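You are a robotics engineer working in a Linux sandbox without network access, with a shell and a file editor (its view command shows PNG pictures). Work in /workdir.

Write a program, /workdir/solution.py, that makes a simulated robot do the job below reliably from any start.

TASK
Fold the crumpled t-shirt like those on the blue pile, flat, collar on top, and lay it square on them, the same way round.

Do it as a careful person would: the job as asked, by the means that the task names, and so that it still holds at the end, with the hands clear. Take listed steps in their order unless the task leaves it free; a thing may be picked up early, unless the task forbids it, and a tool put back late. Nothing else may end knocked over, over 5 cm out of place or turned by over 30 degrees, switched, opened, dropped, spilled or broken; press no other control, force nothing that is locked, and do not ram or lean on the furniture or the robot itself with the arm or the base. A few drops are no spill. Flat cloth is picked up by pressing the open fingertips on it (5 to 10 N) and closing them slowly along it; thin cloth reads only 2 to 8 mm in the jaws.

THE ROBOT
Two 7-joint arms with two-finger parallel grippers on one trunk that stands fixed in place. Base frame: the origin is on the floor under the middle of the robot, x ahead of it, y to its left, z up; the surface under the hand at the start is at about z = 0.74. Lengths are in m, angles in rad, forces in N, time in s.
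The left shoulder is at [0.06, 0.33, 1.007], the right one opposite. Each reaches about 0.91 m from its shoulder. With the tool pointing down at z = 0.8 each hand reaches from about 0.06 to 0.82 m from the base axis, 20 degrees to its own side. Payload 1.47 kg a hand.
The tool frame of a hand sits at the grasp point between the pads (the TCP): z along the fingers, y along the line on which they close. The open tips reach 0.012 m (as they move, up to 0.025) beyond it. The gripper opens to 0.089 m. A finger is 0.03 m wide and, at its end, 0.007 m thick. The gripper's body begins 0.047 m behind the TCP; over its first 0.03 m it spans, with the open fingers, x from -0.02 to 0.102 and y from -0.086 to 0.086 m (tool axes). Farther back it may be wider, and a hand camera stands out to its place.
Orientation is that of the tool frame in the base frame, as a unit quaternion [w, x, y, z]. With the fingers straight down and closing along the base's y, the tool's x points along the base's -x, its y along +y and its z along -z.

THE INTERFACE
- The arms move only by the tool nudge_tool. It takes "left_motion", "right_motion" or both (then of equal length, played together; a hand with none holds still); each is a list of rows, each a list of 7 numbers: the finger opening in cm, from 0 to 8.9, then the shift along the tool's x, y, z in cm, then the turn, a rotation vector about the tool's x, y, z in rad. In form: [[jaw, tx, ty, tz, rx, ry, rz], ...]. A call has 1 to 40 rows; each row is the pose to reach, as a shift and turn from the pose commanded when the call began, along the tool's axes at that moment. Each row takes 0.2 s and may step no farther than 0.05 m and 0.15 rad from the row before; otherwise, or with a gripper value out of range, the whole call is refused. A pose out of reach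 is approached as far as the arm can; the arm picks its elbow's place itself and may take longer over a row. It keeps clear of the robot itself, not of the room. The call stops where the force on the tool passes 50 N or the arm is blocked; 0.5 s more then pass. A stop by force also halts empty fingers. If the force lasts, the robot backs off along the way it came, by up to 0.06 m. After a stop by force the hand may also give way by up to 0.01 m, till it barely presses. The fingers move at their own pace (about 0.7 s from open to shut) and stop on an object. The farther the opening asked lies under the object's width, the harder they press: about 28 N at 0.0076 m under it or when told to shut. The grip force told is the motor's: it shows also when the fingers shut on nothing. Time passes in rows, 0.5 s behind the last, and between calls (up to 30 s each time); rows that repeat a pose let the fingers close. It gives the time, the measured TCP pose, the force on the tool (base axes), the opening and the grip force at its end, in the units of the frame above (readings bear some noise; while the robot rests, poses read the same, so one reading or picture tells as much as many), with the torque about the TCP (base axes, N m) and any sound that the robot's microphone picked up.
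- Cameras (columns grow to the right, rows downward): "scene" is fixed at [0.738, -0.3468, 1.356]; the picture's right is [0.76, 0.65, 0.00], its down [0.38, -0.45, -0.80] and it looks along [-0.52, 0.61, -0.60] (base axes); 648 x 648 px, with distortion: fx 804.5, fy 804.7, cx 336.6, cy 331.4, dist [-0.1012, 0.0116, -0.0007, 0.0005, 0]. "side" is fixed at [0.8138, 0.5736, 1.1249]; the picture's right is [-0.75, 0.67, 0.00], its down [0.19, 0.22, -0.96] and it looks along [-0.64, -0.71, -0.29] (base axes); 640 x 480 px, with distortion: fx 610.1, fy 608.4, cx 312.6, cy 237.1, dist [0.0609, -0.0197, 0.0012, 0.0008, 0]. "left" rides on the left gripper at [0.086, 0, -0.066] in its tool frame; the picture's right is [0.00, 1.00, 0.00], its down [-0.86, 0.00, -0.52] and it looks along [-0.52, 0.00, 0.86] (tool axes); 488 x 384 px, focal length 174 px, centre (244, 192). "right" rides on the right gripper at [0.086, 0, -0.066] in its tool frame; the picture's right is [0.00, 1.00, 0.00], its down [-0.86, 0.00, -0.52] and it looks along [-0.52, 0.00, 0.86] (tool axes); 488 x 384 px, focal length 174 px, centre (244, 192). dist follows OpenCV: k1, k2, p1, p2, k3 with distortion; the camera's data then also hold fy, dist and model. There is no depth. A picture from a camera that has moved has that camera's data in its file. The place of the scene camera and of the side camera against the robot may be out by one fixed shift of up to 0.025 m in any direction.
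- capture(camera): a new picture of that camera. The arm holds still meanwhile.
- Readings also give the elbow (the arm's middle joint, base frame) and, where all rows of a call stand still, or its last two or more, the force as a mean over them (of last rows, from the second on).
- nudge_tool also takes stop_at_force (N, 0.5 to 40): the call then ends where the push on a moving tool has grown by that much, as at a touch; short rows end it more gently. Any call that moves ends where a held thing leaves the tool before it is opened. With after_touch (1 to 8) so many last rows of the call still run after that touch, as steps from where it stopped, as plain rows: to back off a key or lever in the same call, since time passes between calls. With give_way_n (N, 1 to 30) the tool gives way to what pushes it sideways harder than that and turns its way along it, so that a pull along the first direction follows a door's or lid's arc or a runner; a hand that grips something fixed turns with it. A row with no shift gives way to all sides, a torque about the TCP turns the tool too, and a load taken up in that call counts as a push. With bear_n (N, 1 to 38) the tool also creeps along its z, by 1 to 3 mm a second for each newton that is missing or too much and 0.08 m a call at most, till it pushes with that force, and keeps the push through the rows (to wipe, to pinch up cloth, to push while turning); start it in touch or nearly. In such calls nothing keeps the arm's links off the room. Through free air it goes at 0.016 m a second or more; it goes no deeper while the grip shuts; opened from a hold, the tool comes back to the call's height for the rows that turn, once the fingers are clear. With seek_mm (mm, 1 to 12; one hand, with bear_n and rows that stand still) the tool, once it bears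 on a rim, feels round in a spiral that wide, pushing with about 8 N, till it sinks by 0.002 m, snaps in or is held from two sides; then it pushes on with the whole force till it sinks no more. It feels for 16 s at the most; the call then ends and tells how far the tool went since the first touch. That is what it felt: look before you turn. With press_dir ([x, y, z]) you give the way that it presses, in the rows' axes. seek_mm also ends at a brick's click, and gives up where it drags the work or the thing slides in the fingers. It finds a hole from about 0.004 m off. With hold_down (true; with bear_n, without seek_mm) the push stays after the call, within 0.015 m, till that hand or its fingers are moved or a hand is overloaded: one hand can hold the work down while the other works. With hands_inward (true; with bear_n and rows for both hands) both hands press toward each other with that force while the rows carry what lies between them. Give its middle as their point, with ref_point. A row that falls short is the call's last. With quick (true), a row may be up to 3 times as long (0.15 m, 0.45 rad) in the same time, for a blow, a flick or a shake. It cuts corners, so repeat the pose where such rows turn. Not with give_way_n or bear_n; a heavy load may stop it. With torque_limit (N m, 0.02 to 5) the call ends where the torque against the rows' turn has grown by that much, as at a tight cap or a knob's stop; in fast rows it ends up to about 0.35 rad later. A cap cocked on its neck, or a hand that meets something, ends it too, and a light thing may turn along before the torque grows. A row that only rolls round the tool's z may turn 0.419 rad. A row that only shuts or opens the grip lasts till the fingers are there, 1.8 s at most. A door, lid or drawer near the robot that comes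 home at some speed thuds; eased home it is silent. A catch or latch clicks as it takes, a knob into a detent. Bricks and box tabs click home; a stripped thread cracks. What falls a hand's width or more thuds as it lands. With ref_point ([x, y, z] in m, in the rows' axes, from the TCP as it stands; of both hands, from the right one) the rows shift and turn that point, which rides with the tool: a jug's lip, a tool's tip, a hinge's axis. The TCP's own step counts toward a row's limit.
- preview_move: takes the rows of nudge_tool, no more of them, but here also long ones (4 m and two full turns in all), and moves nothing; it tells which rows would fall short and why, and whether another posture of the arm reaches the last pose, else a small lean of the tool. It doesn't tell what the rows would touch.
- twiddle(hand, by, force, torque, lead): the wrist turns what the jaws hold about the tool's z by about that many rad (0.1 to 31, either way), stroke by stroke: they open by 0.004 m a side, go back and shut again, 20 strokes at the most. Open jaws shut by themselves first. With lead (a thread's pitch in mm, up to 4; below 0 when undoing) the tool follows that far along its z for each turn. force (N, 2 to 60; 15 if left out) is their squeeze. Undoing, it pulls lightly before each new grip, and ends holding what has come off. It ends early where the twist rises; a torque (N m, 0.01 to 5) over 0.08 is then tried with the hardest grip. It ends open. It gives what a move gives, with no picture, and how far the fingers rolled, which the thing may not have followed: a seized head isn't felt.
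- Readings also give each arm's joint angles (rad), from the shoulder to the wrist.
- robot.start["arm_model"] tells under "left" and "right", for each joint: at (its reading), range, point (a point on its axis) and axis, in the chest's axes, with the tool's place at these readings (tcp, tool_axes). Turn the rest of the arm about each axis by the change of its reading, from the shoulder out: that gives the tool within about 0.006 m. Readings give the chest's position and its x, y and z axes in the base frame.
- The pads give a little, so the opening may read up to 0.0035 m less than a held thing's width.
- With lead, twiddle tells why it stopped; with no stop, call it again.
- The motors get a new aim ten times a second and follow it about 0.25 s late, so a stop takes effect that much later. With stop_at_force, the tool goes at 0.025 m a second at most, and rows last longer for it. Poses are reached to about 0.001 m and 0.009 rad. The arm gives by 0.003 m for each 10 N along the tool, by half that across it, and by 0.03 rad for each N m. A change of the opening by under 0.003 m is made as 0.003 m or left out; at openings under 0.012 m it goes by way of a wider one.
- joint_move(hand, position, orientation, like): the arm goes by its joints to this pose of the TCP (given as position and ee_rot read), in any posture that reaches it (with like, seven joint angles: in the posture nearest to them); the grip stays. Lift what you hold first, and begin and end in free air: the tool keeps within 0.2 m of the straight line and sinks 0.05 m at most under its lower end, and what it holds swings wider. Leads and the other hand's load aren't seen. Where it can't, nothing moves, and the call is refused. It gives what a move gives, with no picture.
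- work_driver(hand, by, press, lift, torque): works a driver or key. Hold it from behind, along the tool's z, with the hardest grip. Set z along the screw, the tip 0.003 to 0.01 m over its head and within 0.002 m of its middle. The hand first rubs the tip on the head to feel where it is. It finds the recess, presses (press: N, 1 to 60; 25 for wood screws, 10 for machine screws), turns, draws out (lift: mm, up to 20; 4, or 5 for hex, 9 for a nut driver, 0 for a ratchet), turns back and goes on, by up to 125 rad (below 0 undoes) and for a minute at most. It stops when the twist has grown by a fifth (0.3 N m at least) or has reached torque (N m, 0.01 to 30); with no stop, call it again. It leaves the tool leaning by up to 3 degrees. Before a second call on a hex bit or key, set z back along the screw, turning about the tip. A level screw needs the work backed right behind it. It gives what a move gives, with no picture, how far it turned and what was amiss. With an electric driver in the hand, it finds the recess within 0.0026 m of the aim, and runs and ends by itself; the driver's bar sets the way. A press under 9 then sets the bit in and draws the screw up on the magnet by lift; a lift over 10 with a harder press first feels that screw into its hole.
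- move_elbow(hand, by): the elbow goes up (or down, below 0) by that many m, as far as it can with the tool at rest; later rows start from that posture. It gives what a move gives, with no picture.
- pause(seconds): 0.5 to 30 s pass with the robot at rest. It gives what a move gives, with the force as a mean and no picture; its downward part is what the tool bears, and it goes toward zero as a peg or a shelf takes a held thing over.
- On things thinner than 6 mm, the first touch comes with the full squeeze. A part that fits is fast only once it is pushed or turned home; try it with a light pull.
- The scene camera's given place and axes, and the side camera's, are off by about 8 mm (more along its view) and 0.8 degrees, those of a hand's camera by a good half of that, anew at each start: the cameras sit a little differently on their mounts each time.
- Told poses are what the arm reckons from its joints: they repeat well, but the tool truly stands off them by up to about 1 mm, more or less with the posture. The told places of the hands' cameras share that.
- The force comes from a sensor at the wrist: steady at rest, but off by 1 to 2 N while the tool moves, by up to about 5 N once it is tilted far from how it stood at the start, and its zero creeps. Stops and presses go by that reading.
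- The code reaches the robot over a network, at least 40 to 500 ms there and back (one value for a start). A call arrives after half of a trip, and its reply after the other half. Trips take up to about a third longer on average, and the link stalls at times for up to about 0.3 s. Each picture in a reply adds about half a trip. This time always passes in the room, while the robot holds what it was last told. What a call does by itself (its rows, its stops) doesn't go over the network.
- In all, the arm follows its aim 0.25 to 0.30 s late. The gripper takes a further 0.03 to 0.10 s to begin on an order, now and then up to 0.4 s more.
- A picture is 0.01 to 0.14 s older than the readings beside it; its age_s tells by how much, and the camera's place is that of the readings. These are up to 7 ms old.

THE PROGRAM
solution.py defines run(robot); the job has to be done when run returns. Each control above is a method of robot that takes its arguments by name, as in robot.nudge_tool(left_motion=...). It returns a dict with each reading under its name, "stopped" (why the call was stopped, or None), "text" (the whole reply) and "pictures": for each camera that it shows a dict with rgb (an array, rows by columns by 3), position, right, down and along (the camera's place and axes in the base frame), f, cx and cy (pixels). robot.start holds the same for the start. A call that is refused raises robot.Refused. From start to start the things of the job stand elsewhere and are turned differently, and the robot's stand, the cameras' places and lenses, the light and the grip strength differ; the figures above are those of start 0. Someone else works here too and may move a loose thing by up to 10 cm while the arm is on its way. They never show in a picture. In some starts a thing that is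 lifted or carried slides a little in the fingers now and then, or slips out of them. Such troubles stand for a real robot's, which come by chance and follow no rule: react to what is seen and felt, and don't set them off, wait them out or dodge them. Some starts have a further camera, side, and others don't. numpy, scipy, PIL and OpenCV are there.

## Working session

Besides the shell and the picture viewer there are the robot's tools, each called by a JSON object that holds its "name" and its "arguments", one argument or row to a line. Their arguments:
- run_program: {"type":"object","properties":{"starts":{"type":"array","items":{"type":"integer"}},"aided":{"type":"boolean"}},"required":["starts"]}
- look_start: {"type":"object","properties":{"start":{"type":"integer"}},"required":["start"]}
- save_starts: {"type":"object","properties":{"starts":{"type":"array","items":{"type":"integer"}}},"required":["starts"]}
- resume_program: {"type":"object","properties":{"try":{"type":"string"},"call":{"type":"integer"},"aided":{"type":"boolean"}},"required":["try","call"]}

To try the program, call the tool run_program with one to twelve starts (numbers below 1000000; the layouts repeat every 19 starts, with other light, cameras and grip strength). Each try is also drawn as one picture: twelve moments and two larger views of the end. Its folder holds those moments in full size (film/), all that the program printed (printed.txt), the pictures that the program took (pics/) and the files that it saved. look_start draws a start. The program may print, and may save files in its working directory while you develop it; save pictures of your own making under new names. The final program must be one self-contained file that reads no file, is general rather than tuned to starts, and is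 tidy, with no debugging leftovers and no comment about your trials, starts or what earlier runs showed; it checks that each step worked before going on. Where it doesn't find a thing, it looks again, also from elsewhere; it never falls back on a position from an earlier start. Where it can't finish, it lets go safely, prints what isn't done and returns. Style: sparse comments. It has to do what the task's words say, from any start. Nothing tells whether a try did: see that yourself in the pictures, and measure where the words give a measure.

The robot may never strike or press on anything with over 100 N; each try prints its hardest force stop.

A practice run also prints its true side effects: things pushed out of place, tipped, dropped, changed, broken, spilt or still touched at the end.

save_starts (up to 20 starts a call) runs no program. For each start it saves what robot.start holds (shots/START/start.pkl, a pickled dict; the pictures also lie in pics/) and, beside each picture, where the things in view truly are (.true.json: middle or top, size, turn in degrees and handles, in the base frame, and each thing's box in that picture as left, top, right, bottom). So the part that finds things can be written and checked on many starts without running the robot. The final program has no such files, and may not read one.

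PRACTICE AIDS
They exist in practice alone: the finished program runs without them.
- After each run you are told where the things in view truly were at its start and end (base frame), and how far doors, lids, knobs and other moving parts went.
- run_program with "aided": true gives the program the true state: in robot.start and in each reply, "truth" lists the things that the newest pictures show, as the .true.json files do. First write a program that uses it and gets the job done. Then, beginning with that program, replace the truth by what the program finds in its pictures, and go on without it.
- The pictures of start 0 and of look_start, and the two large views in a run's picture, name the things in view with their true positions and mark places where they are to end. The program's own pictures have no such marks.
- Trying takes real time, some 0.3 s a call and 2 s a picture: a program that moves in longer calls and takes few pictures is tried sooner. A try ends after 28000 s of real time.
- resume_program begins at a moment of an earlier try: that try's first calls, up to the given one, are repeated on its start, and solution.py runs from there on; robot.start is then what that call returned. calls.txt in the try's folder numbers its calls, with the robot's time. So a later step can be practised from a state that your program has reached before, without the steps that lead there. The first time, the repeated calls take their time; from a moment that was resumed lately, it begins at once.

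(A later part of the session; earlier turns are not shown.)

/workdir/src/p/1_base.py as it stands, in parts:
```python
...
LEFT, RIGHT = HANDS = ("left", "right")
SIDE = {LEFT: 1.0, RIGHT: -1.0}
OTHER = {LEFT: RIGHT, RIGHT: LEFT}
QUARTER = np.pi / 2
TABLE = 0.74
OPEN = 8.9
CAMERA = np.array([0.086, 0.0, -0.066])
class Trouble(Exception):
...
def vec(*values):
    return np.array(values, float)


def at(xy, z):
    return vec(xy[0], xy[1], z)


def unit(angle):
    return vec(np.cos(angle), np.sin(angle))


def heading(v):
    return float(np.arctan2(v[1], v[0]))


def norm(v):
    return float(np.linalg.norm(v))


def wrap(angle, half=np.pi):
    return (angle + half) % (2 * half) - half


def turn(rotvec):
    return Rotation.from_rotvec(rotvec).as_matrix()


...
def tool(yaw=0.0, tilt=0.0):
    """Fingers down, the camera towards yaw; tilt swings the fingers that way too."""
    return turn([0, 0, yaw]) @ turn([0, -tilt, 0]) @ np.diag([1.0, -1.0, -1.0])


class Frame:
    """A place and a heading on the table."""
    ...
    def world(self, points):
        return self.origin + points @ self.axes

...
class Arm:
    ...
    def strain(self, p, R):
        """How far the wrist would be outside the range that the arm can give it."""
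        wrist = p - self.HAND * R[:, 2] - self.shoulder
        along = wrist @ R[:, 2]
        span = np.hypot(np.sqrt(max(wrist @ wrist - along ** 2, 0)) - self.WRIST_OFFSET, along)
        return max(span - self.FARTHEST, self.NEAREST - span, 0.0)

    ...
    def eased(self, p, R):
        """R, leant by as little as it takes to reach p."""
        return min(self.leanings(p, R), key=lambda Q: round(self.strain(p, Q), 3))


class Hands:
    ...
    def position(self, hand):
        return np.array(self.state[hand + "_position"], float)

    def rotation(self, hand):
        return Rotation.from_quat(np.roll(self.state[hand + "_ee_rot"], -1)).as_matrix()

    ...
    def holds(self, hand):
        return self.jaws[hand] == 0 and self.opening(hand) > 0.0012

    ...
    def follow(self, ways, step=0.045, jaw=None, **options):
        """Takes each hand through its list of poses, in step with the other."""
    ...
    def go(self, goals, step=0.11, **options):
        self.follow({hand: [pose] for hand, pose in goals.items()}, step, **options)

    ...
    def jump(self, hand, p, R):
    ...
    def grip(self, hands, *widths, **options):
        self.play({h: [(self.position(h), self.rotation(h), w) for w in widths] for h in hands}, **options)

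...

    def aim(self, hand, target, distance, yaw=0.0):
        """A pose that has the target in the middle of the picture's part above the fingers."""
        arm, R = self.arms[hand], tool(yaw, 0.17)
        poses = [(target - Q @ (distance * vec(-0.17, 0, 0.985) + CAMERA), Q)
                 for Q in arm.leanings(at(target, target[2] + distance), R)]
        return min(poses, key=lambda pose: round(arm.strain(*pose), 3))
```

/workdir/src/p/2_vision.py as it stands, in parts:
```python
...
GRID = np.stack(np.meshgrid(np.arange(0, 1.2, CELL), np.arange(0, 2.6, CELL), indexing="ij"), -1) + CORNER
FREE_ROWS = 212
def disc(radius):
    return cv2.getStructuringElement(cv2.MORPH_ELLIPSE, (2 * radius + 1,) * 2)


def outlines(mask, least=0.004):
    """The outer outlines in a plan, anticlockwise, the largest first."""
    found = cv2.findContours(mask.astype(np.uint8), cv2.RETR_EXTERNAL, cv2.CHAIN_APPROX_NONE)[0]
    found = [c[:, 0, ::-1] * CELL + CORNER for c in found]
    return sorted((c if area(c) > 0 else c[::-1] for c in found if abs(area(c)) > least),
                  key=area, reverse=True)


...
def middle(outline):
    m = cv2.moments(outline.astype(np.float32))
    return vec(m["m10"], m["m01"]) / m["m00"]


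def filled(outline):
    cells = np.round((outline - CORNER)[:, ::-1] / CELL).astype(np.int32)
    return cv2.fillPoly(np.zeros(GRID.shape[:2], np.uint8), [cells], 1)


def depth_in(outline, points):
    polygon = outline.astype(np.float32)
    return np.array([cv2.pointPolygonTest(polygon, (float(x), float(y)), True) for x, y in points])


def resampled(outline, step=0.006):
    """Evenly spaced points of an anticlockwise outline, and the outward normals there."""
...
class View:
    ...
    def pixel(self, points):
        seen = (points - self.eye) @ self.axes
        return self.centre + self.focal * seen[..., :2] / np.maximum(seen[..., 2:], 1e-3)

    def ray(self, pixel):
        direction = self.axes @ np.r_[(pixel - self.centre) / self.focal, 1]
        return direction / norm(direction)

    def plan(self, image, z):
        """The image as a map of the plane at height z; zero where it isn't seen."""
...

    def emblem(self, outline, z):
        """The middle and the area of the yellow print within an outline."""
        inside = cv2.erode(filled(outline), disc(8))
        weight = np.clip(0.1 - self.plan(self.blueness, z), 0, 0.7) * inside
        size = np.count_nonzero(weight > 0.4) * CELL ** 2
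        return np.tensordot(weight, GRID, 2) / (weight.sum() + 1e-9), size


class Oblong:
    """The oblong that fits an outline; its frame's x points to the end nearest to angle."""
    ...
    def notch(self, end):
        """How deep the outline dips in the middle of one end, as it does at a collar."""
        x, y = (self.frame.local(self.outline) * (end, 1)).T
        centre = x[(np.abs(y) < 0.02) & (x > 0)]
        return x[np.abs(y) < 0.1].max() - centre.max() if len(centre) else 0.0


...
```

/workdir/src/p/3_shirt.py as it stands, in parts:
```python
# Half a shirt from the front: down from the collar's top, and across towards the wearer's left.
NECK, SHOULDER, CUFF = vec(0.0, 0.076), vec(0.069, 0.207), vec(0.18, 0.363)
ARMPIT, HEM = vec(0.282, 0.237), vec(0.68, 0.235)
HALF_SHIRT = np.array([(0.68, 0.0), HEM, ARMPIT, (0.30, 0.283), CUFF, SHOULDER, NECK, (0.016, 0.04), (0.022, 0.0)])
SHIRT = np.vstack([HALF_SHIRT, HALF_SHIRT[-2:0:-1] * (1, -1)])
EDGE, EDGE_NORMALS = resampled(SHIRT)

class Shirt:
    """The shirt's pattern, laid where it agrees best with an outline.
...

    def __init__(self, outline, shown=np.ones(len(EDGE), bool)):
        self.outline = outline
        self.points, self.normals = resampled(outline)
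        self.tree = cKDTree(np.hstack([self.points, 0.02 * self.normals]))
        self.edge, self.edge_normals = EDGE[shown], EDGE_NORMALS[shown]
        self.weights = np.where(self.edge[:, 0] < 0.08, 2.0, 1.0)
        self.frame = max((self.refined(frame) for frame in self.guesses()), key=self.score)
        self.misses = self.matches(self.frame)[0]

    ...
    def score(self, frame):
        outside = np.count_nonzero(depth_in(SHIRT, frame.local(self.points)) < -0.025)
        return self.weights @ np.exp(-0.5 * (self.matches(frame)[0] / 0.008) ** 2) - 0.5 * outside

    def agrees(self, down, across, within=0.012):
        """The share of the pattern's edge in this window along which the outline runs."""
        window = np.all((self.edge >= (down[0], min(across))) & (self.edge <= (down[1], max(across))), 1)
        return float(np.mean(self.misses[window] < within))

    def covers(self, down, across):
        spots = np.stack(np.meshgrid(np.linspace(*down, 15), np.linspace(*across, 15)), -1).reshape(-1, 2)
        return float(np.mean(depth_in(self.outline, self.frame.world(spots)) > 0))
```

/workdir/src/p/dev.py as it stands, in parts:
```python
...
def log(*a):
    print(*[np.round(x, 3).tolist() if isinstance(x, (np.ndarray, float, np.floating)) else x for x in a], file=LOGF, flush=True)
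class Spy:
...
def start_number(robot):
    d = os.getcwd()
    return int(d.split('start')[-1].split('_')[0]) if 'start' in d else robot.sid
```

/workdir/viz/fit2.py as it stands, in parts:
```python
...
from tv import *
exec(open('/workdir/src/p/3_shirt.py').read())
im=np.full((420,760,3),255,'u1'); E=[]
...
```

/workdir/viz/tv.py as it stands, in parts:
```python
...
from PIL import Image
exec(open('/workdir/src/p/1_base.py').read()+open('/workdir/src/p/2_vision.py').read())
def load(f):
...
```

View /workdir/viz/a.png

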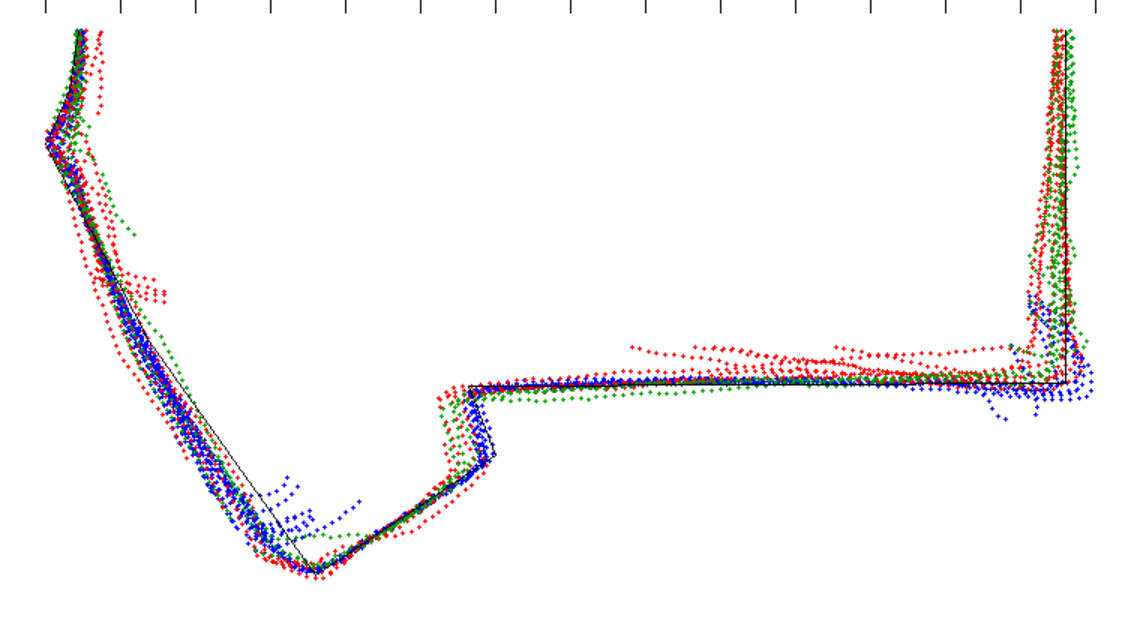

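View /workdir/viz/b.png

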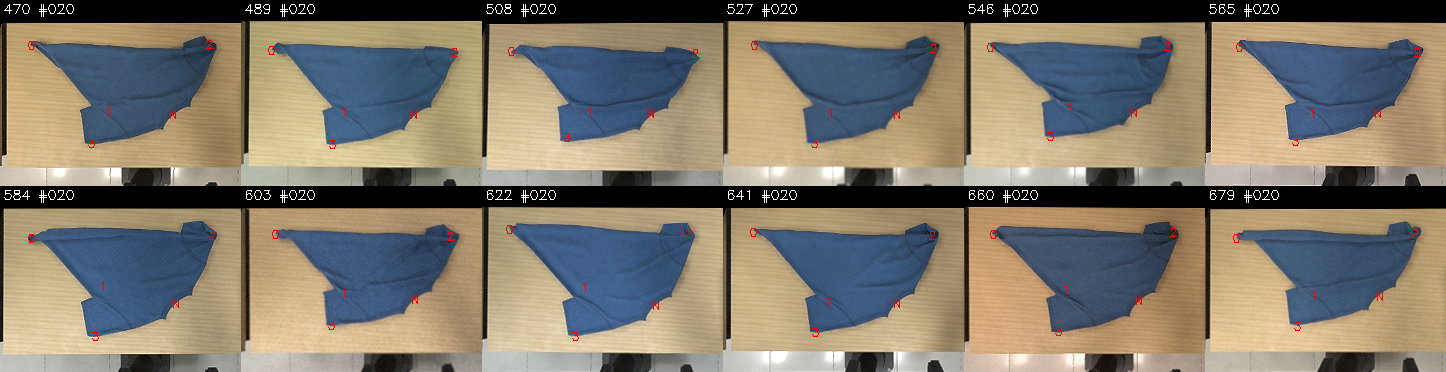

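```bash
cd /workdir/src/p && python3 - <<'EOF'
s=open('3_shirt.py').read()
a=s.index('NECK, SHOULDER'); b=s.index('SHIRT = np.vstack')
s=s[:a]+'''HALF_SHIRT = np.array([(0.678, 0.0), (0.678, 0.235), (0.28, 0.24), (0.293, 0.286), (0.18, 0.364), (0.148, 0.345),
                       (0.10, 0.275), (0.062, 0.207), (0.002, 0.076), (0.019, 0.04), (0.022, 0.0)])
SHOULDER, CUFF, EMBLEM = vec(0.078, 0.19), vec(0.182, 0.338), vec(0.197, 0.0)
LENGTH, HALF_WIDTH = HALF_SHIRT[1]
'''+s[b:]
s=s.replace('''    def __init__(self, outline, shown=np.ones(len(EDGE), bool)):
        self.outline = outline''','''    def __init__(self, outline):
        self.outline = outline''')
s=s.replace('''        self.edge, self.edge_normals = EDGE[shown], EDGE_NORMALS[shown]
        self.weights = np.where(self.edge[:, 0] < 0.08, 2.0, 1.0)
''','''        self.weights = np.where(EDGE[:, 0] < 0.08, 2.0, 1.0)
''').replace('self.edge_normals','EDGE_NORMALS').replace('self.edge','EDGE')
open('3_shirt.py','w').write(s)
EOF
cat > 4_carry.py <<'EOF'
FINGERTIP = 0.02


class Carry:
    """Both hands with a line of cloth between them.

    The angle is that of the line, from the right hand to the left. Ahead is a
    quarter turn clockwise from it, and a positive tip points the fingers that way.
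    """

    def __init__(self, hands, flips):
        self.hands, self.flips, self.tips = hands, flips, np.zeros(2)
        left, right = self.grips()
        self.centre, self.angle, self.half = (left + right) / 2, heading(left - right), norm(left - right) / 2

    def grips(self):
        return [self.hands.position(h) + FINGERTIP * self.hands.rotation(h)[:, 2] for h in HANDS]

    def poses(self, centre, angle, tips):
        line, poses = at(unit(angle), 0), {}
        for hand, tip in zip(HANDS, tips):
            p = centre + SIDE[hand] * self.half * line
            R = self.hands.arms[hand].eased(p + (0, 0, 0.01), turn(-tip * line) @ tool(angle + self.flips[hand]))
            poses[hand] = p - FINGERTIP * R[:, 2], R
        return poses

    def move(self, stations, **options):
        ways = {hand: [] for hand in HANDS}
        for centre, angle, tips in stations:
            shift, swing, lean = centre - self.centre, wrap(angle - self.angle), tips - self.tips
            count = int(max(1, abs(swing) // 0.2, norm(shift) // 0.1))
            for u in np.arange(1, count + 1) / count:
                poses = self.poses(self.centre + u * shift, self.angle + u * swing, self.tips + u * lean)
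                for hand in HANDS:
                    ways[hand].append(poses[hand])
            self.centre, self.angle, self.tips = centre, self.angle + swing, self.tips + lean
        self.hands.follow(ways, **options)
        if not all(map(self.hands.holds, HANDS)):
            raise Trouble("the shirt slipped from a hand")

    def tighten(self, most):
        self.half += most
        self.move([(self.centre, self.angle, self.tips)], step=0.01, stop_at_force=1.5)
        left, right = self.grips()
        self.half = norm(left - right) / 2 - 0.002

    def lay(self, origin, path, **options):
        """The path's stations are: distance ahead of the origin, height over it, tip."""
        ahead = unit(self.angle - QUARTER)
        self.move([(origin + at(d * ahead, z), self.angle, np.array(tip)) for d, z, tip in path], **options)


EOF
cat > 5_job.py <<'EOF'
PILE_TOP = 0.779
DIAGONAL = 0.72


class Job:
    CLOSING = (1, 1, 0.75, 0.5, 0.25, 0)
    SHIFT = 0.0
    STACK = (4.0, 6)

    def __init__(self, robot):
        self.hands = Hands(robot)
        self.pile = self.home = None
        self.shirt_y = 0.0

    # Looking

    def survey(self):
        hands = self.hands
        hands.jump(LEFT, vec(0.33, 0.58, 1.2), tool())
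        hands.jump(RIGHT, vec(0.36, -0.3, 1.32), tool(0, 0.4))
        for y in (-0.3, -0.55, 0.0):
            hands.go({RIGHT: hands.pose(RIGHT, vec(0.36, y, 1.32), tool(0, 0.4))})
            view = hands.view(RIGHT)
            piles = [box for box in (Oblong(o, 0.0) for o in outlines(view.cloth(PILE_TOP - 0.01), 0.07))
                     if box.fill > 0.85 and view.emblem(box.outline, PILE_TOP)[1] > 0.001]
            if piles:
                break
        else:
            raise Trouble("no pile of folded shirts found")
        self.pile = max(piles, key=lambda box: box.fill)
        self.calibrate(view)
        wood = cv2.morphologyEx(view.wood() | view.cloth(TABLE), cv2.MORPH_OPEN, disc(8))
        table = max(outlines(wood), key=lambda o: depth_in(o, [self.pile.frame.origin])[0])
        beside = np.abs(table - self.pile.frame.origin) < (0.15, 0.6)
        self.near = np.percentile(table[beside[:, 1], 0], 15)
        self.right_end = table[beside[:, 0], 1].min()
        self.find_pile()
        self.size = vec(self.pile.length, self.pile.width) + 0.007
        self.home = self.pile.frame

    def calibrate(self, view):
        hands = self.hands
        mark = at(view.emblem(self.pile.outline, PILE_TOP)[0], PILE_TOP)
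        window = mark[:2] + 0.09 * vec((1, 1), (-1, 1), (-1, -1), (1, -1))
        sightings = [(view, view.pixel(mark))]
        for distance, yaw, tilt, aside in ((0.5, 0, 0.17, -0.2), (0.3, 0, 0.9, 0), (0.22, 0, 0.17, 0),
                                           (0.32, 1.0, 0.17, 0.1), (0.32, -1.0, 0.17, 0.1)):
            hands.go({RIGHT: hands.aim(RIGHT, mark + at(aside * unit(yaw + QUARTER), 0), distance, tool(yaw, tilt))})
            view = hands.view(RIGHT)
            spot, size = view.emblem(window, PILE_TOP)
            if size > 0.001:
                sightings.append((view, view.pixel(at(spot, PILE_TOP))))
        mount, mark = calibrate(sightings, mark)
        if max(norm(view.pixel(mark) - pixel) for view, pixel in sightings) < 2:
            hands.mounts[RIGHT] = mount

    def view_pile(self):
        self.hands.go({RIGHT: self.hands.aim(RIGHT, at(self.pile.frame.origin, PILE_TOP), 0.46, tool(-QUARTER, 0.17))})
        return self.hands.view(RIGHT)

    def find_pile(self):
        for _ in range(3):
            view, expected = self.view_pile(), self.pile.frame
            found = outlines(view.cloth(PILE_TOP - 0.01), 0.05)
            if found:
                box = Oblong(min(found, key=lambda o: norm(middle(o) - expected.origin)), expected.angle)
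                if box.notch(-1) > box.notch(1) + 0.004:
                    box = Oblong(box.outline, box.frame.angle + np.pi)
                self.pile = box
                if norm(box.frame.origin - expected.origin) < 0.035 and box.fill > 0.85:
                    return
        raise Trouble("the pile is not to be seen clearly")

    def overlook(self, y):
        hands = self.hands
        y = np.clip(y, max(-0.4, self.right_end + 0.15), 0.1)
        hands.go({LEFT: hands.pose(LEFT, vec(0.33, 0.62, 1.2), tool()),
                  RIGHT: hands.pose(RIGHT, vec(self.near + 0.06, y, 1.32), tool(0, 0.4))})
        return hands.view(RIGHT)

    def beside_pile(self, view, z=TABLE + 0.004):
        """The outline of the cloth that lies on the table apart from the pile."""
        corners = self.pile.frame.world((self.size / 2 + 0.012) * vec((1, 1), (-1, 1), (-1, -1), (1, -1)))
        shadow = view.eye[:2] + (corners - view.eye[:2]) * (view.eye[2] - z) / (view.eye[2] - PILE_TOP)
        hull = cv2.convexHull(np.vstack([corners, shadow]).astype(np.float32))[:, 0]
        cloth = view.cloth(z) & (1 - filled(hull)) & (GRID[..., 0] > self.near - 0.05)
        found = outlines(cv2.morphologyEx(cloth, cv2.MORPH_OPEN, disc(2)), 0.008)
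        return found[0] if found else None

    def find_shirt(self):
        for y in (self.shirt_y, 0.1, -0.4):
            view = self.overlook(y)
            outline = self.beside_pile(view)
            if outline is not None:
                self.shirt_y = middle(outline)[1]
                return view, outline
        raise Trouble("the shirt is not on the table")

    # Taking hold and letting go

    def pinch_pose(self, hand, spot, yaw, z=TABLE):
        """A pose just over the cloth with both fingertips at one height, as near to yaw as can be."""
        arm, options = self.hands.arms[hand], []
        for swing in np.arange(0, 1.5, 0.15):
            for tilt in np.arange(-0.7, 0.71, 0.05):
                R = tool(yaw + np.clip(wrap(arm.bearing(spot) - yaw, QUARTER), -swing, swing), tilt)
                p = at(spot, z + 0.011 + 0.015 * abs(np.sin(tilt))) - FINGERTIP * R[:, 2]
                options.append((100 * arm.strain(p, R) + swing + abs(tilt), p, R))
        return min(options, key=lambda option: option[0])

    def pinch(self, spots, gap=4.0, press=6, z=TABLE):
        hands = self.hands
        poses = {hand: self.pinch_pose(hand, spot, yaw, z)[1:] for hand, (spot, yaw) in spots.items()}
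        hands.follow({hand: [hands.pose(hand, p + (0, 0, 0.18), R), (p + (0, 0, 0.06), R), (p + (0, 0, 0.05), R)]
                      for hand, (p, R) in poses.items()}, 0.11, jaw=gap)
        hands.go(poses, 0.025)
        hands.grip(spots, *(gap * share for share in self.CLOSING), bear_n=press)
        if not all(map(hands.holds, spots)):
            raise Trouble("a pinch caught no cloth")

    def take(self, left, right, then, **options):
        """Pinches both ends of a line that is to be turned to the angle then."""
        angle, spots, flips = heading(left - right), {}, {}
        angle = QUARTER + wrap(angle - QUARTER)
        for hand, spot in zip(HANDS, (left, right)):
            bearing = self.hands.arms[hand].bearing(spot)
            flips[hand] = min((0, -np.pi), key=lambda f: abs(angle + f - bearing) + abs(then + f + 0.3 * SIDE[hand]))
            spots[hand] = spot, angle + flips[hand]
        self.pinch(spots, **options)
        return Carry(self.hands, flips)

    def release(self, which=HANDS, gap=3.0):
        hands = self.hands
        hands.grip(which, gap)
        ways = {}
        for hand in which:
            p, R = hands.position(hand) - 0.04 * hands.rotation(hand)[:, 2], hands.rotation(hand)
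            ways[hand] = [(p, R), hands.pose(hand, p + (0, 0, 0.1), R)]
        hands.follow(ways, 0.05)

    def slide_pile(self, y):
        """Pushes the pile along the table with the open fingers of the right hand."""
        hands, frame = self.hands, self.pile.frame
        way = np.sign(y - frame.origin[1])
        behind = way * (self.size[1] / 2 + 0.013)
        first, last = frame.origin[1] - behind, y - behind
        R = tool(QUARTER if way < 0 or first < self.right_end + 0.13 else -QUARTER)

        def pose(y, z):
            return hands.pose(RIGHT, vec(frame.origin[0] + 0.005, y, TABLE + z), R)

        hands.follow({RIGHT: [pose(first - 0.035 * way, z) for z in (0.26, 0.12, 0.11)]}, 0.11, jaw=OPEN)
        hands.follow({RIGHT: [pose(first - 0.035 * way, 0.018), pose(first, 0.018)]}, 0.025)
        hands.follow({RIGHT: [pose(y, 0.018) for y in np.linspace(first, last, 5)[1:]]}, 0.03)
        hands.follow({RIGHT: [pose(last - 0.03 * way, 0.02), pose(last - 0.04 * way, 0.18)]})
        self.pile.frame = Frame((frame.origin[0], y), frame.angle)

    # Untangling

    def first_hold(self, view, outline):
        """A hand, and the place and yaw at which it is to pick the shirt up."""
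        shirt = Shirt(outline)
        if shirt.shows_collar():
            face = 1 if view.emblem(outline, TABLE)[1] > 0.001 else -1
            for hand in HANDS:
                side = -face * SIDE[hand]
                spot = shirt.frame.world(CUFF * (1, side))
                if shirt.agrees((0.1, 0.3), (0.3 * side, 0.4 * side), 0.015) > 0.75 and self.reaches(hand, spot):
                    return hand, spot, 0.0
        centre = middle(outline)
        self.hands.go({RIGHT: self.hands.aim(RIGHT, at(centre, TABLE), 0.55, tool(0, 0.17))})
        outline = self.beside_pile(self.hands.view(RIGHT))
        if outline is None:
            raise Trouble("the shirt has gone")
        m = cv2.moments(outline.astype(np.float32))
        frame = Frame(middle(outline), QUARTER + wrap(np.arctan2(2 * m["mu11"], m["mu20"] - m["mu02"]) / 2 - QUARTER, QUARTER))
        local = frame.local(outline)
        end = frame.world(local[np.argmax(local[:, 0] - 3 * np.abs(local[:, 1] - 0.02))])
        spot = end - 0.022 * frame.axes[0]
        hand = RIGHT if norm(spot - self.hands.arms[RIGHT].shoulder[:2]) < 0.7 else LEFT
        return hand, spot, wrap(frame.angle - QUARTER, QUARTER)

    def reaches(self, hand, spot):
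        return spot[0] > self.near + 0.005 and norm(spot - self.hands.arms[hand].shoulder[:2]) < 0.82

    def spying(self, hand, target, swing):
        """A level look at target from the hand's own side, with the camera beside the fingers."""
        R = tool(-SIDE[hand] * (QUARTER + swing), QUARTER) @ turn([0, 0, SIDE[hand] * QUARTER])
        return target - R @ (0.3 * vec(-0.17, 0, 0.985) + CAMERA), R

    def hang(self, hand):
        hands = self.hands
        top = vec(max(self.near + 0.17, 0.46), 0.08 * SIDE[hand], 1.68)
        R = tool(-0.4 * SIDE[hand])
        p = hands.position(hand)
        hands.follow({hand: [hands.pose(hand, at(p, max(p[2], 0.9)), hands.rotation(hand)),
                             hands.pose(hand, at((p + top) / 2, 1.15), R)]})
        hands.follow({hand: [hands.pose(hand, at(top, z), R) for z in (1.3, 1.5, 1.68)]}, 0.09)
        if not hands.holds(hand):
            raise Trouble("the shirt slipped from the hand")
        hands.jump(OTHER[hand], *self.spying(OTHER[hand], at(top, 0.87), -0.3))

    def lowest_point(self, hand):
        """Where the shirt in the other hand hangs lowest, from two views of this hand's camera."""
        hands = self.hands
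        tip = at(hands.position(OTHER[hand]), 0.87)
        for _ in range(3):
            rays = []
            for swing in (-0.3, 0.3):
                pose = self.spying(hand, at(tip, max(tip[2], 0.87)), swing)
                if norm(pose[0] - hands.position(hand)) > 0.01:
                    hands.go({hand: pose}, 0.08, jaw=OPEN)
                view = hands.view(hand)
                rays.append((view.eye, view.lowest(hands.position(OTHER[hand]))))
            (a, u), (b, v) = rays
            s, t = np.linalg.lstsq(np.c_[u, -v], b - a, rcond=None)[0]
            found = (a + s * u + b + t * v) / 2
            if norm(found[:2] - tip[:2]) > 0.2:
                continue
            level, tip = abs(found[2] - a[2]) < 0.07, found
            if level and norm(a + s * u - b - t * v) < 0.012:
                return tip
        raise Trouble("the hanging shirt's lowest corner is not to be made out")

    def catch(self, hand):
        hands = self.hands
        R = tool(-1.4 * SIDE[hand], 1.45)
        for _ in range(3):
            tip = self.lowest_point(hand)
            p = at(tip, max(tip[2] + 0.025, 0.85))
            hands.go({hand: (p - 0.12 * R[:, 2], R)}, 0.11, jaw=OPEN)
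            hands.go({hand: (p + 0.005 * R[:, 2], R)}, 0.03)
            hands.grip([hand], 0)
            if hands.holds(hand):
                return norm(hands.position(LEFT) - hands.position(RIGHT))
            hands.go({hand: (p - 0.15 * R[:, 2], R)}, 0.05, jaw=OPEN)
        raise Trouble("the hanging shirt's lowest corner wasn't caught")

    def untangle(self, view, outline):
        """Hangs the shirt between two opposite corners and draws it out on the table."""
        hands = self.hands
        hand, spot, yaw = self.first_hold(view, outline)
        if hand == LEFT:
            hands.go({RIGHT: hands.pose(RIGHT, vec(0.4, max(-0.4, self.right_end + 0.15), 1.2), tool())})
        self.pinch({hand: (spot, yaw)})
        for remaining in (2, 1, 0):
            self.hang(hand)
            span = self.catch(OTHER[hand])
            carry = Carry(hands, {LEFT: -np.pi, RIGHT: 0})
            done = span > DIAGONAL or not remaining
            carry.half = span / 2 - 0.05 if done else span / 3
            carry.centre, carry.angle = vec(self.near + 0.15, 0, TABLE + 0.54), QUARTER
            carry.move([(carry.centre, QUARTER, 0.0)])
            if done:
                break
            self.release([hand], OPEN)
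            hands.go({hand: hands.pose(hand, vec(0.4, 0.36 * SIDE[hand], 1.35), tool())})
            hand = OTHER[hand]
        carry.half = span / 2 + 0.003
        self.shirt_y = max(0.0, self.pile.frame.origin[1] + 0.565)
        origin = vec(min(self.near + 0.5, 0.79), self.shirt_y, TABLE)
        carry.lay(origin, [(-0.48, 0.48, 0), (-0.46, 0.44, 0), (-0.33, 0.36, 0), (-0.21, 0.25, 0),
                           (-0.11, 0.14, 0), (-0.04, 0.06, 0), (0, 0.025, 0)])
        self.release(gap=5.0)

    # Folding

    def shoulders(self, view, outline):
        """The wearer's right and left shoulder, if they lie open and the hands can take them uncrossed."""
        shirt = Shirt(outline)
        face = 1 if view.emblem(outline, TABLE)[1] > 0.001 else -1
        left, right = (shirt.shoulder(-face * SIDE[hand]) for hand in HANDS)
        if (shirt.shows_collar() and left is not None and right is not None and left[1] > right[1] + 0.03
                and self.reaches(LEFT, left) and self.reaches(RIGHT, right)):
            return left, right
        return None

    def spread(self, left, right):
        """Hangs the shirt by its shoulders and lays it down on its back."""
        carry = self.take(left, right, QUARTER)
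        self.shirt_y = max(0.0, self.pile.frame.origin[1] + 0.47)
        end = vec(min(self.near + 0.52, 0.80 - 0.3 * self.shirt_y), self.shirt_y, TABLE)
        run = end[0] - self.near - 0.04
        carry.move([(at(carry.centre, TABLE + 0.28), carry.angle, 0.0), (end + (0.08 - run, 0, 0.65), QUARTER, 0.0)])
        carry.tighten(0.015)
        carry.lay(end, [(-run, 0.62, 0), (0.01 - run, run + 0.02, 0), (-0.25, 0.27, 0), (-0.1, 0.11, 0), (0, 0.02, -0.3)])
        self.release()
        return Frame(end[:2] + (SHOULDER[0], 0), np.pi)

    def flat_frame(self, frame):
        """The frame of the shirt that lies on its back, and its sides at the height of the fold."""
        view, outline = self.find_shirt()
        emblem, size = view.emblem(outline, TABLE + 0.004)
        if size < 0.002:
            raise Trouble("the shirt's front doesn't show")
        points = resampled(outline, 0.004)[0]
        for _ in range(2):
            frame = Frame(emblem - EMBLEM @ frame.axes, frame.angle)
            down, across = frame.local(points).T
            stretch = (down > 0.32) & (down < 0.45) & (np.abs(across) > 0.15)
            sides = [stretch & (side * across > 0) for side in (-1, 1)]
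            if min(map(np.count_nonzero, sides)) < 15:
                raise Trouble("the shirt doesn't lie flat")
            lines = np.array([np.polyfit(down[side], across[side], 1) for side in sides])
            frame = Frame(frame.origin, frame.angle + np.arctan(lines[:, 0].mean()))
        edges = lines[:, 0] * self.size[0] + lines[:, 1]
        if min(-edges[0], edges[1]) < HALF_WIDTH - 0.045:
            raise Trouble("a side of the shirt is turned in")
        return Frame(emblem - EMBLEM @ frame.axes, frame.angle), edges

    def halve(self, frame):
        """Lifts the shirt by its waist and lays it down with the lower half underneath."""
        frame, edges = self.flat_frame(frame)
        length = self.size[0]
        carry = self.take(frame(length, edges[0] + 0.026), frame(length, edges[1] - 0.026), QUARTER)
        self.shirt_y = self.bench_y() + 0.44
        fold = vec(self.near + 0.05, self.shirt_y, TABLE)
        carry.move([(carry.centre + (0.08, 0, 0.2), carry.angle, 0.0),
                    (vec(fold[0] + 0.36, carry.centre[1], TABLE + 0.42), QUARTER, 0.0),
                    (fold + (0.41, 0, 0.40), QUARTER, 0.0)])
        carry.tighten(0.025)
        carry.lay(fold, [(0.41, 0.375, 0), (0.27, 0.265, 0), (0.13, 0.14, 0), (0.04, 0.05, 0.2), (0, 0.02, 0.3)])
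        self.release()
        return Frame(fold[:2] + (length, 0), np.pi)

    def bench_y(self):
        """Where both hands reach over the pile, and over the shirt beside it."""
        return min(-0.10 - 0.65 * (self.near - 0.18), self.home.origin[1] + 0.56)

    def halved_frame(self, frame):
        """The frame of the shirt folded in half, and how far down its fold lies."""
        view, outline = self.find_shirt()
        emblem, size = view.emblem(outline, TABLE + 0.008)
        if size < 0.002:
            raise Trouble("the shirt's front doesn't show")
        frame = Frame(emblem - EMBLEM @ frame.axes, frame.angle)
        down, across = frame.local(resampled(outline, 0.004)[0]).T
        fold = (down > 0.28) & (np.abs(across) < 0.17)
        if np.count_nonzero(fold) < 40:
            raise Trouble("the fold is not to be seen")
        slope, length = np.polyfit(across[fold], down[fold], 1)
        frame = Frame(emblem, frame.angle - np.arctan(slope))
        return Frame(frame.world(-EMBLEM), frame.angle), length

    def stack(self, frame):
        """Lifts the halved shirt by the line of one side fold and lowers it onto the pile in an S."""
        self.slide_pile(self.bench_y())
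        self.pile_view = self.view_pile()
        frame, length = self.halved_frame(frame)
        width, pile = self.size[1], self.pile.frame
        low, high = length - 0.022, LENGTH - 2 * (LENGTH - length) + 0.03
        high = max(0.06, 2 * self.size[0] - LENGTH + 0.022)
        angle = pile.angle + np.pi
        carry = self.take(frame(low, width / 2), frame(high, width / 2), angle, z=TABLE + 0.002, gap=self.STACK[0], press=self.STACK[1])
        edge = at(pile(length / 2 + 0.003 - (low + high) / 2, width / 2), PILE_TOP)
        apart = vec(-0.35, 0.35)
        carry.move([(carry.centre + (0, 0.06, 0.25), carry.angle, 0.0),
                    (at(carry.centre, PILE_TOP + 0.53), angle, apart),
                    (edge + at(-0.2 * pile.axes[1], 0.53), angle, apart)])
        carry.tighten(0.012)
        s = self.SHIFT
        carry.lay(edge, [(-0.19 + s, 0.50, apart), (-0.055 + s, 0.38, apart), (0.03 + s, 0.29, apart), (0, 0.255, apart),
                         (-0.15, 0.13, apart), (0.045 - width, 0.05, (-0.1, 0.35)), (-width, 0.02, (0, 0.35))])
        self.release()


EOF
python3 - <<'EOF'
s=open('1_base.py').read()
s=s.replace('''    def aim(self, hand, target, distance, yaw=0.0):''','''    def aim(self, hand, target, distance, R):''').replace("arm, R = self.arms[hand], tool(yaw, 0.17)","arm = self.arms[hand]")
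open('1_base.py','w').write(s)
s=open('2_vision.py').read()
s=s.replace('''    def emblem(self''','''    def lowest(self, top):
        """The ray to the lowest point of the cloth that hangs from top."""
        cloth = cv2.morphologyEx((self.blueness[:FREE_ROWS] > 0.3).astype(np.uint8), cv2.MORPH_OPEN, disc(1))
        rows, columns = np.indices(cloth.shape)
        rays = np.dstack([(columns - self.centre[0]) / self.focal, (rows - self.centre[1]) / self.focal,
                          np.ones(cloth.shape)]) @ self.axes.T
        offset = top[:2] - self.eye[:2]
        spots = self.eye + rays * (offset @ offset / np.maximum(rays[..., :2] @ offset, 1e-3))[..., None]
        cloth &= np.linalg.norm(spots[..., :2] - top[:2], axis=-1) < 0.2
        labels = cv2.connectedComponents(cloth)[1]
        counts = np.bincount(labels[(labels > 0) & (spots[..., 2] > self.eye[2] + 0.05)], minlength=1)
        if counts.max() < 100:
            raise Trouble("no cloth hangs from the hand")
        spots = spots[labels == counts.argmax()]
        ray = spots[spots[:, 2] < spots[:, 2].min() + 0.012].mean(0) - (0, 0, 0.008) - self.eye
        return ray / norm(ray)

    def emblem(self''').replace('''    def ray(self, pixel):
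        direction = self.axes @ np.r_[(pixel - self.centre) / self.focal, 1]
        return direction / norm(direction)

''','')
open('2_vision.py','w').write(s)
s=open('3_shirt.py').read()
s=s[:s.index('    def covers')]+'''    def shows_collar(self):
        return self.agrees((-0.01, 0.05), (-0.16, 0.16)) > 0.7 and self.score(self.frame) > 120

    def shoulder(self, side):
        """Where to pinch a shoulder, or None if it doesn't lie open."""
        local = self.frame.local(self.points) * (1, side)
        edge = local[(np.abs(local[:, 1] - SHOULDER[1]) < 0.015) & (np.abs(local[:, 0] - 0.055) < 0.03), 0]
        return self.frame(np.median(edge) + 0.024, side * SHOULDER[1]) if len(edge) > 2 else None


'''
open('3_shirt.py','w').write(s)
EOF
cat > e6.py <<'EOF'
def run(robot):
    sid = start_number(robot); k = (sid // 19) % 12
    spy = Spy(robot); job = Job(spy); spy.mounts = job.hands.mounts
    job.CLOSING = ((1, 1, .75, .5, .25, 0), (1, .65, .33, 0))[k % 2]
    job.SHIFT = (0, 0.025, -0.025)[k % 3]
    job.STACK = ((4.0, 6), (5.0, 6))[k // 2 % 2]
    log('variant', k, job.CLOSING, job.SHIFT, job.STACK)
    tighten = Carry.tighten
    def spying(c, most):
        h = c.half; tighten(c, most); log('taut', h, c.half); spy.tag = 'air'; job.hands.view(RIGHT); spy.tag = ''
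    Carry.tighten = spying
    try:
        job.survey(); log('SURVEY', job.near, job.right_end, job.size, job.home.origin, job.home.angle, job.hands.mounts[RIGHT] * 1000)
        if job.pile.frame.origin[1] > -0.2: job.slide_pile(-0.225)
        for n in range(3):
            spy.tag = 'open'; view, outline = job.find_shirt(); spy.tag = ''
            spots = job.shoulders(view, outline)
            if spots: break
            job.untangle(view, outline)
        spy.tag = 'flat'; frame = job.spread(*spots)
        spy.tag = 'flat'; frame = job.halve(frame)
        spy.tag = 'half'; job.find_shirt(); spy.tag = 'half2'
        job.stack(frame)
        job.hands.go({LEFT: job.hands.pose(LEFT, vec(0.33, 0.5, 1.15), tool())})
        spy.tag = 'end'; job.view_pile()
        job.slide_pile(job.home.origin[1])
        spy.tag = 'back'; job.view_pile()
    except Exception:
        log('FAIL', traceback.format_exc()[-400:])
EOF
cat > /workdir/build.sh <<'EOF'
cd /workdir/src/p; cat [1-6]_*.py ${1:+dev.py $1.py} > /workdir/solution.py; cd /tmp; python3 -c "import sys; sys.path.insert(0,'/workdir'); import solution"
EOF
sh /workdir/build.sh e6; grep -h -A1 "^#1 " /workdir/runs/010_start470/log.txt; grep -A1 -E "^#(9|11) " /workdir/runs/010_start4{70,89}/log.txt /workdir/runs/010_start5{08,27}/log.txt | grep -o "truth \[\[[^]]*\]"
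```

```text
#1 t=2.2 real=3 jump [-0.6  0.4 -0.2  1.8  1.1  2.  -2.3] 0.000 
     left [0.5, 0.45, 1.05] err=0.000 F [-0.5, 0.7, 0.7] jaw 0.089 0.1 [-0.7, 0.4, -0.2, 1.8, 1.1, 2.0, -2.3]
truth [[0.57, -0.061, 0.915]
truth [[0.572, -0.031, 0.916]
truth [[0.543, -0.071, 0.915]
truth [[0.54, -0.04, 0.916]
truth [[0.587, -0.059, 0.918]
truth [[0.59, -0.057, 0.918]
truth [[0.578, -0.066, 0.917]
truth [[0.582, -0.051, 0.918]
```

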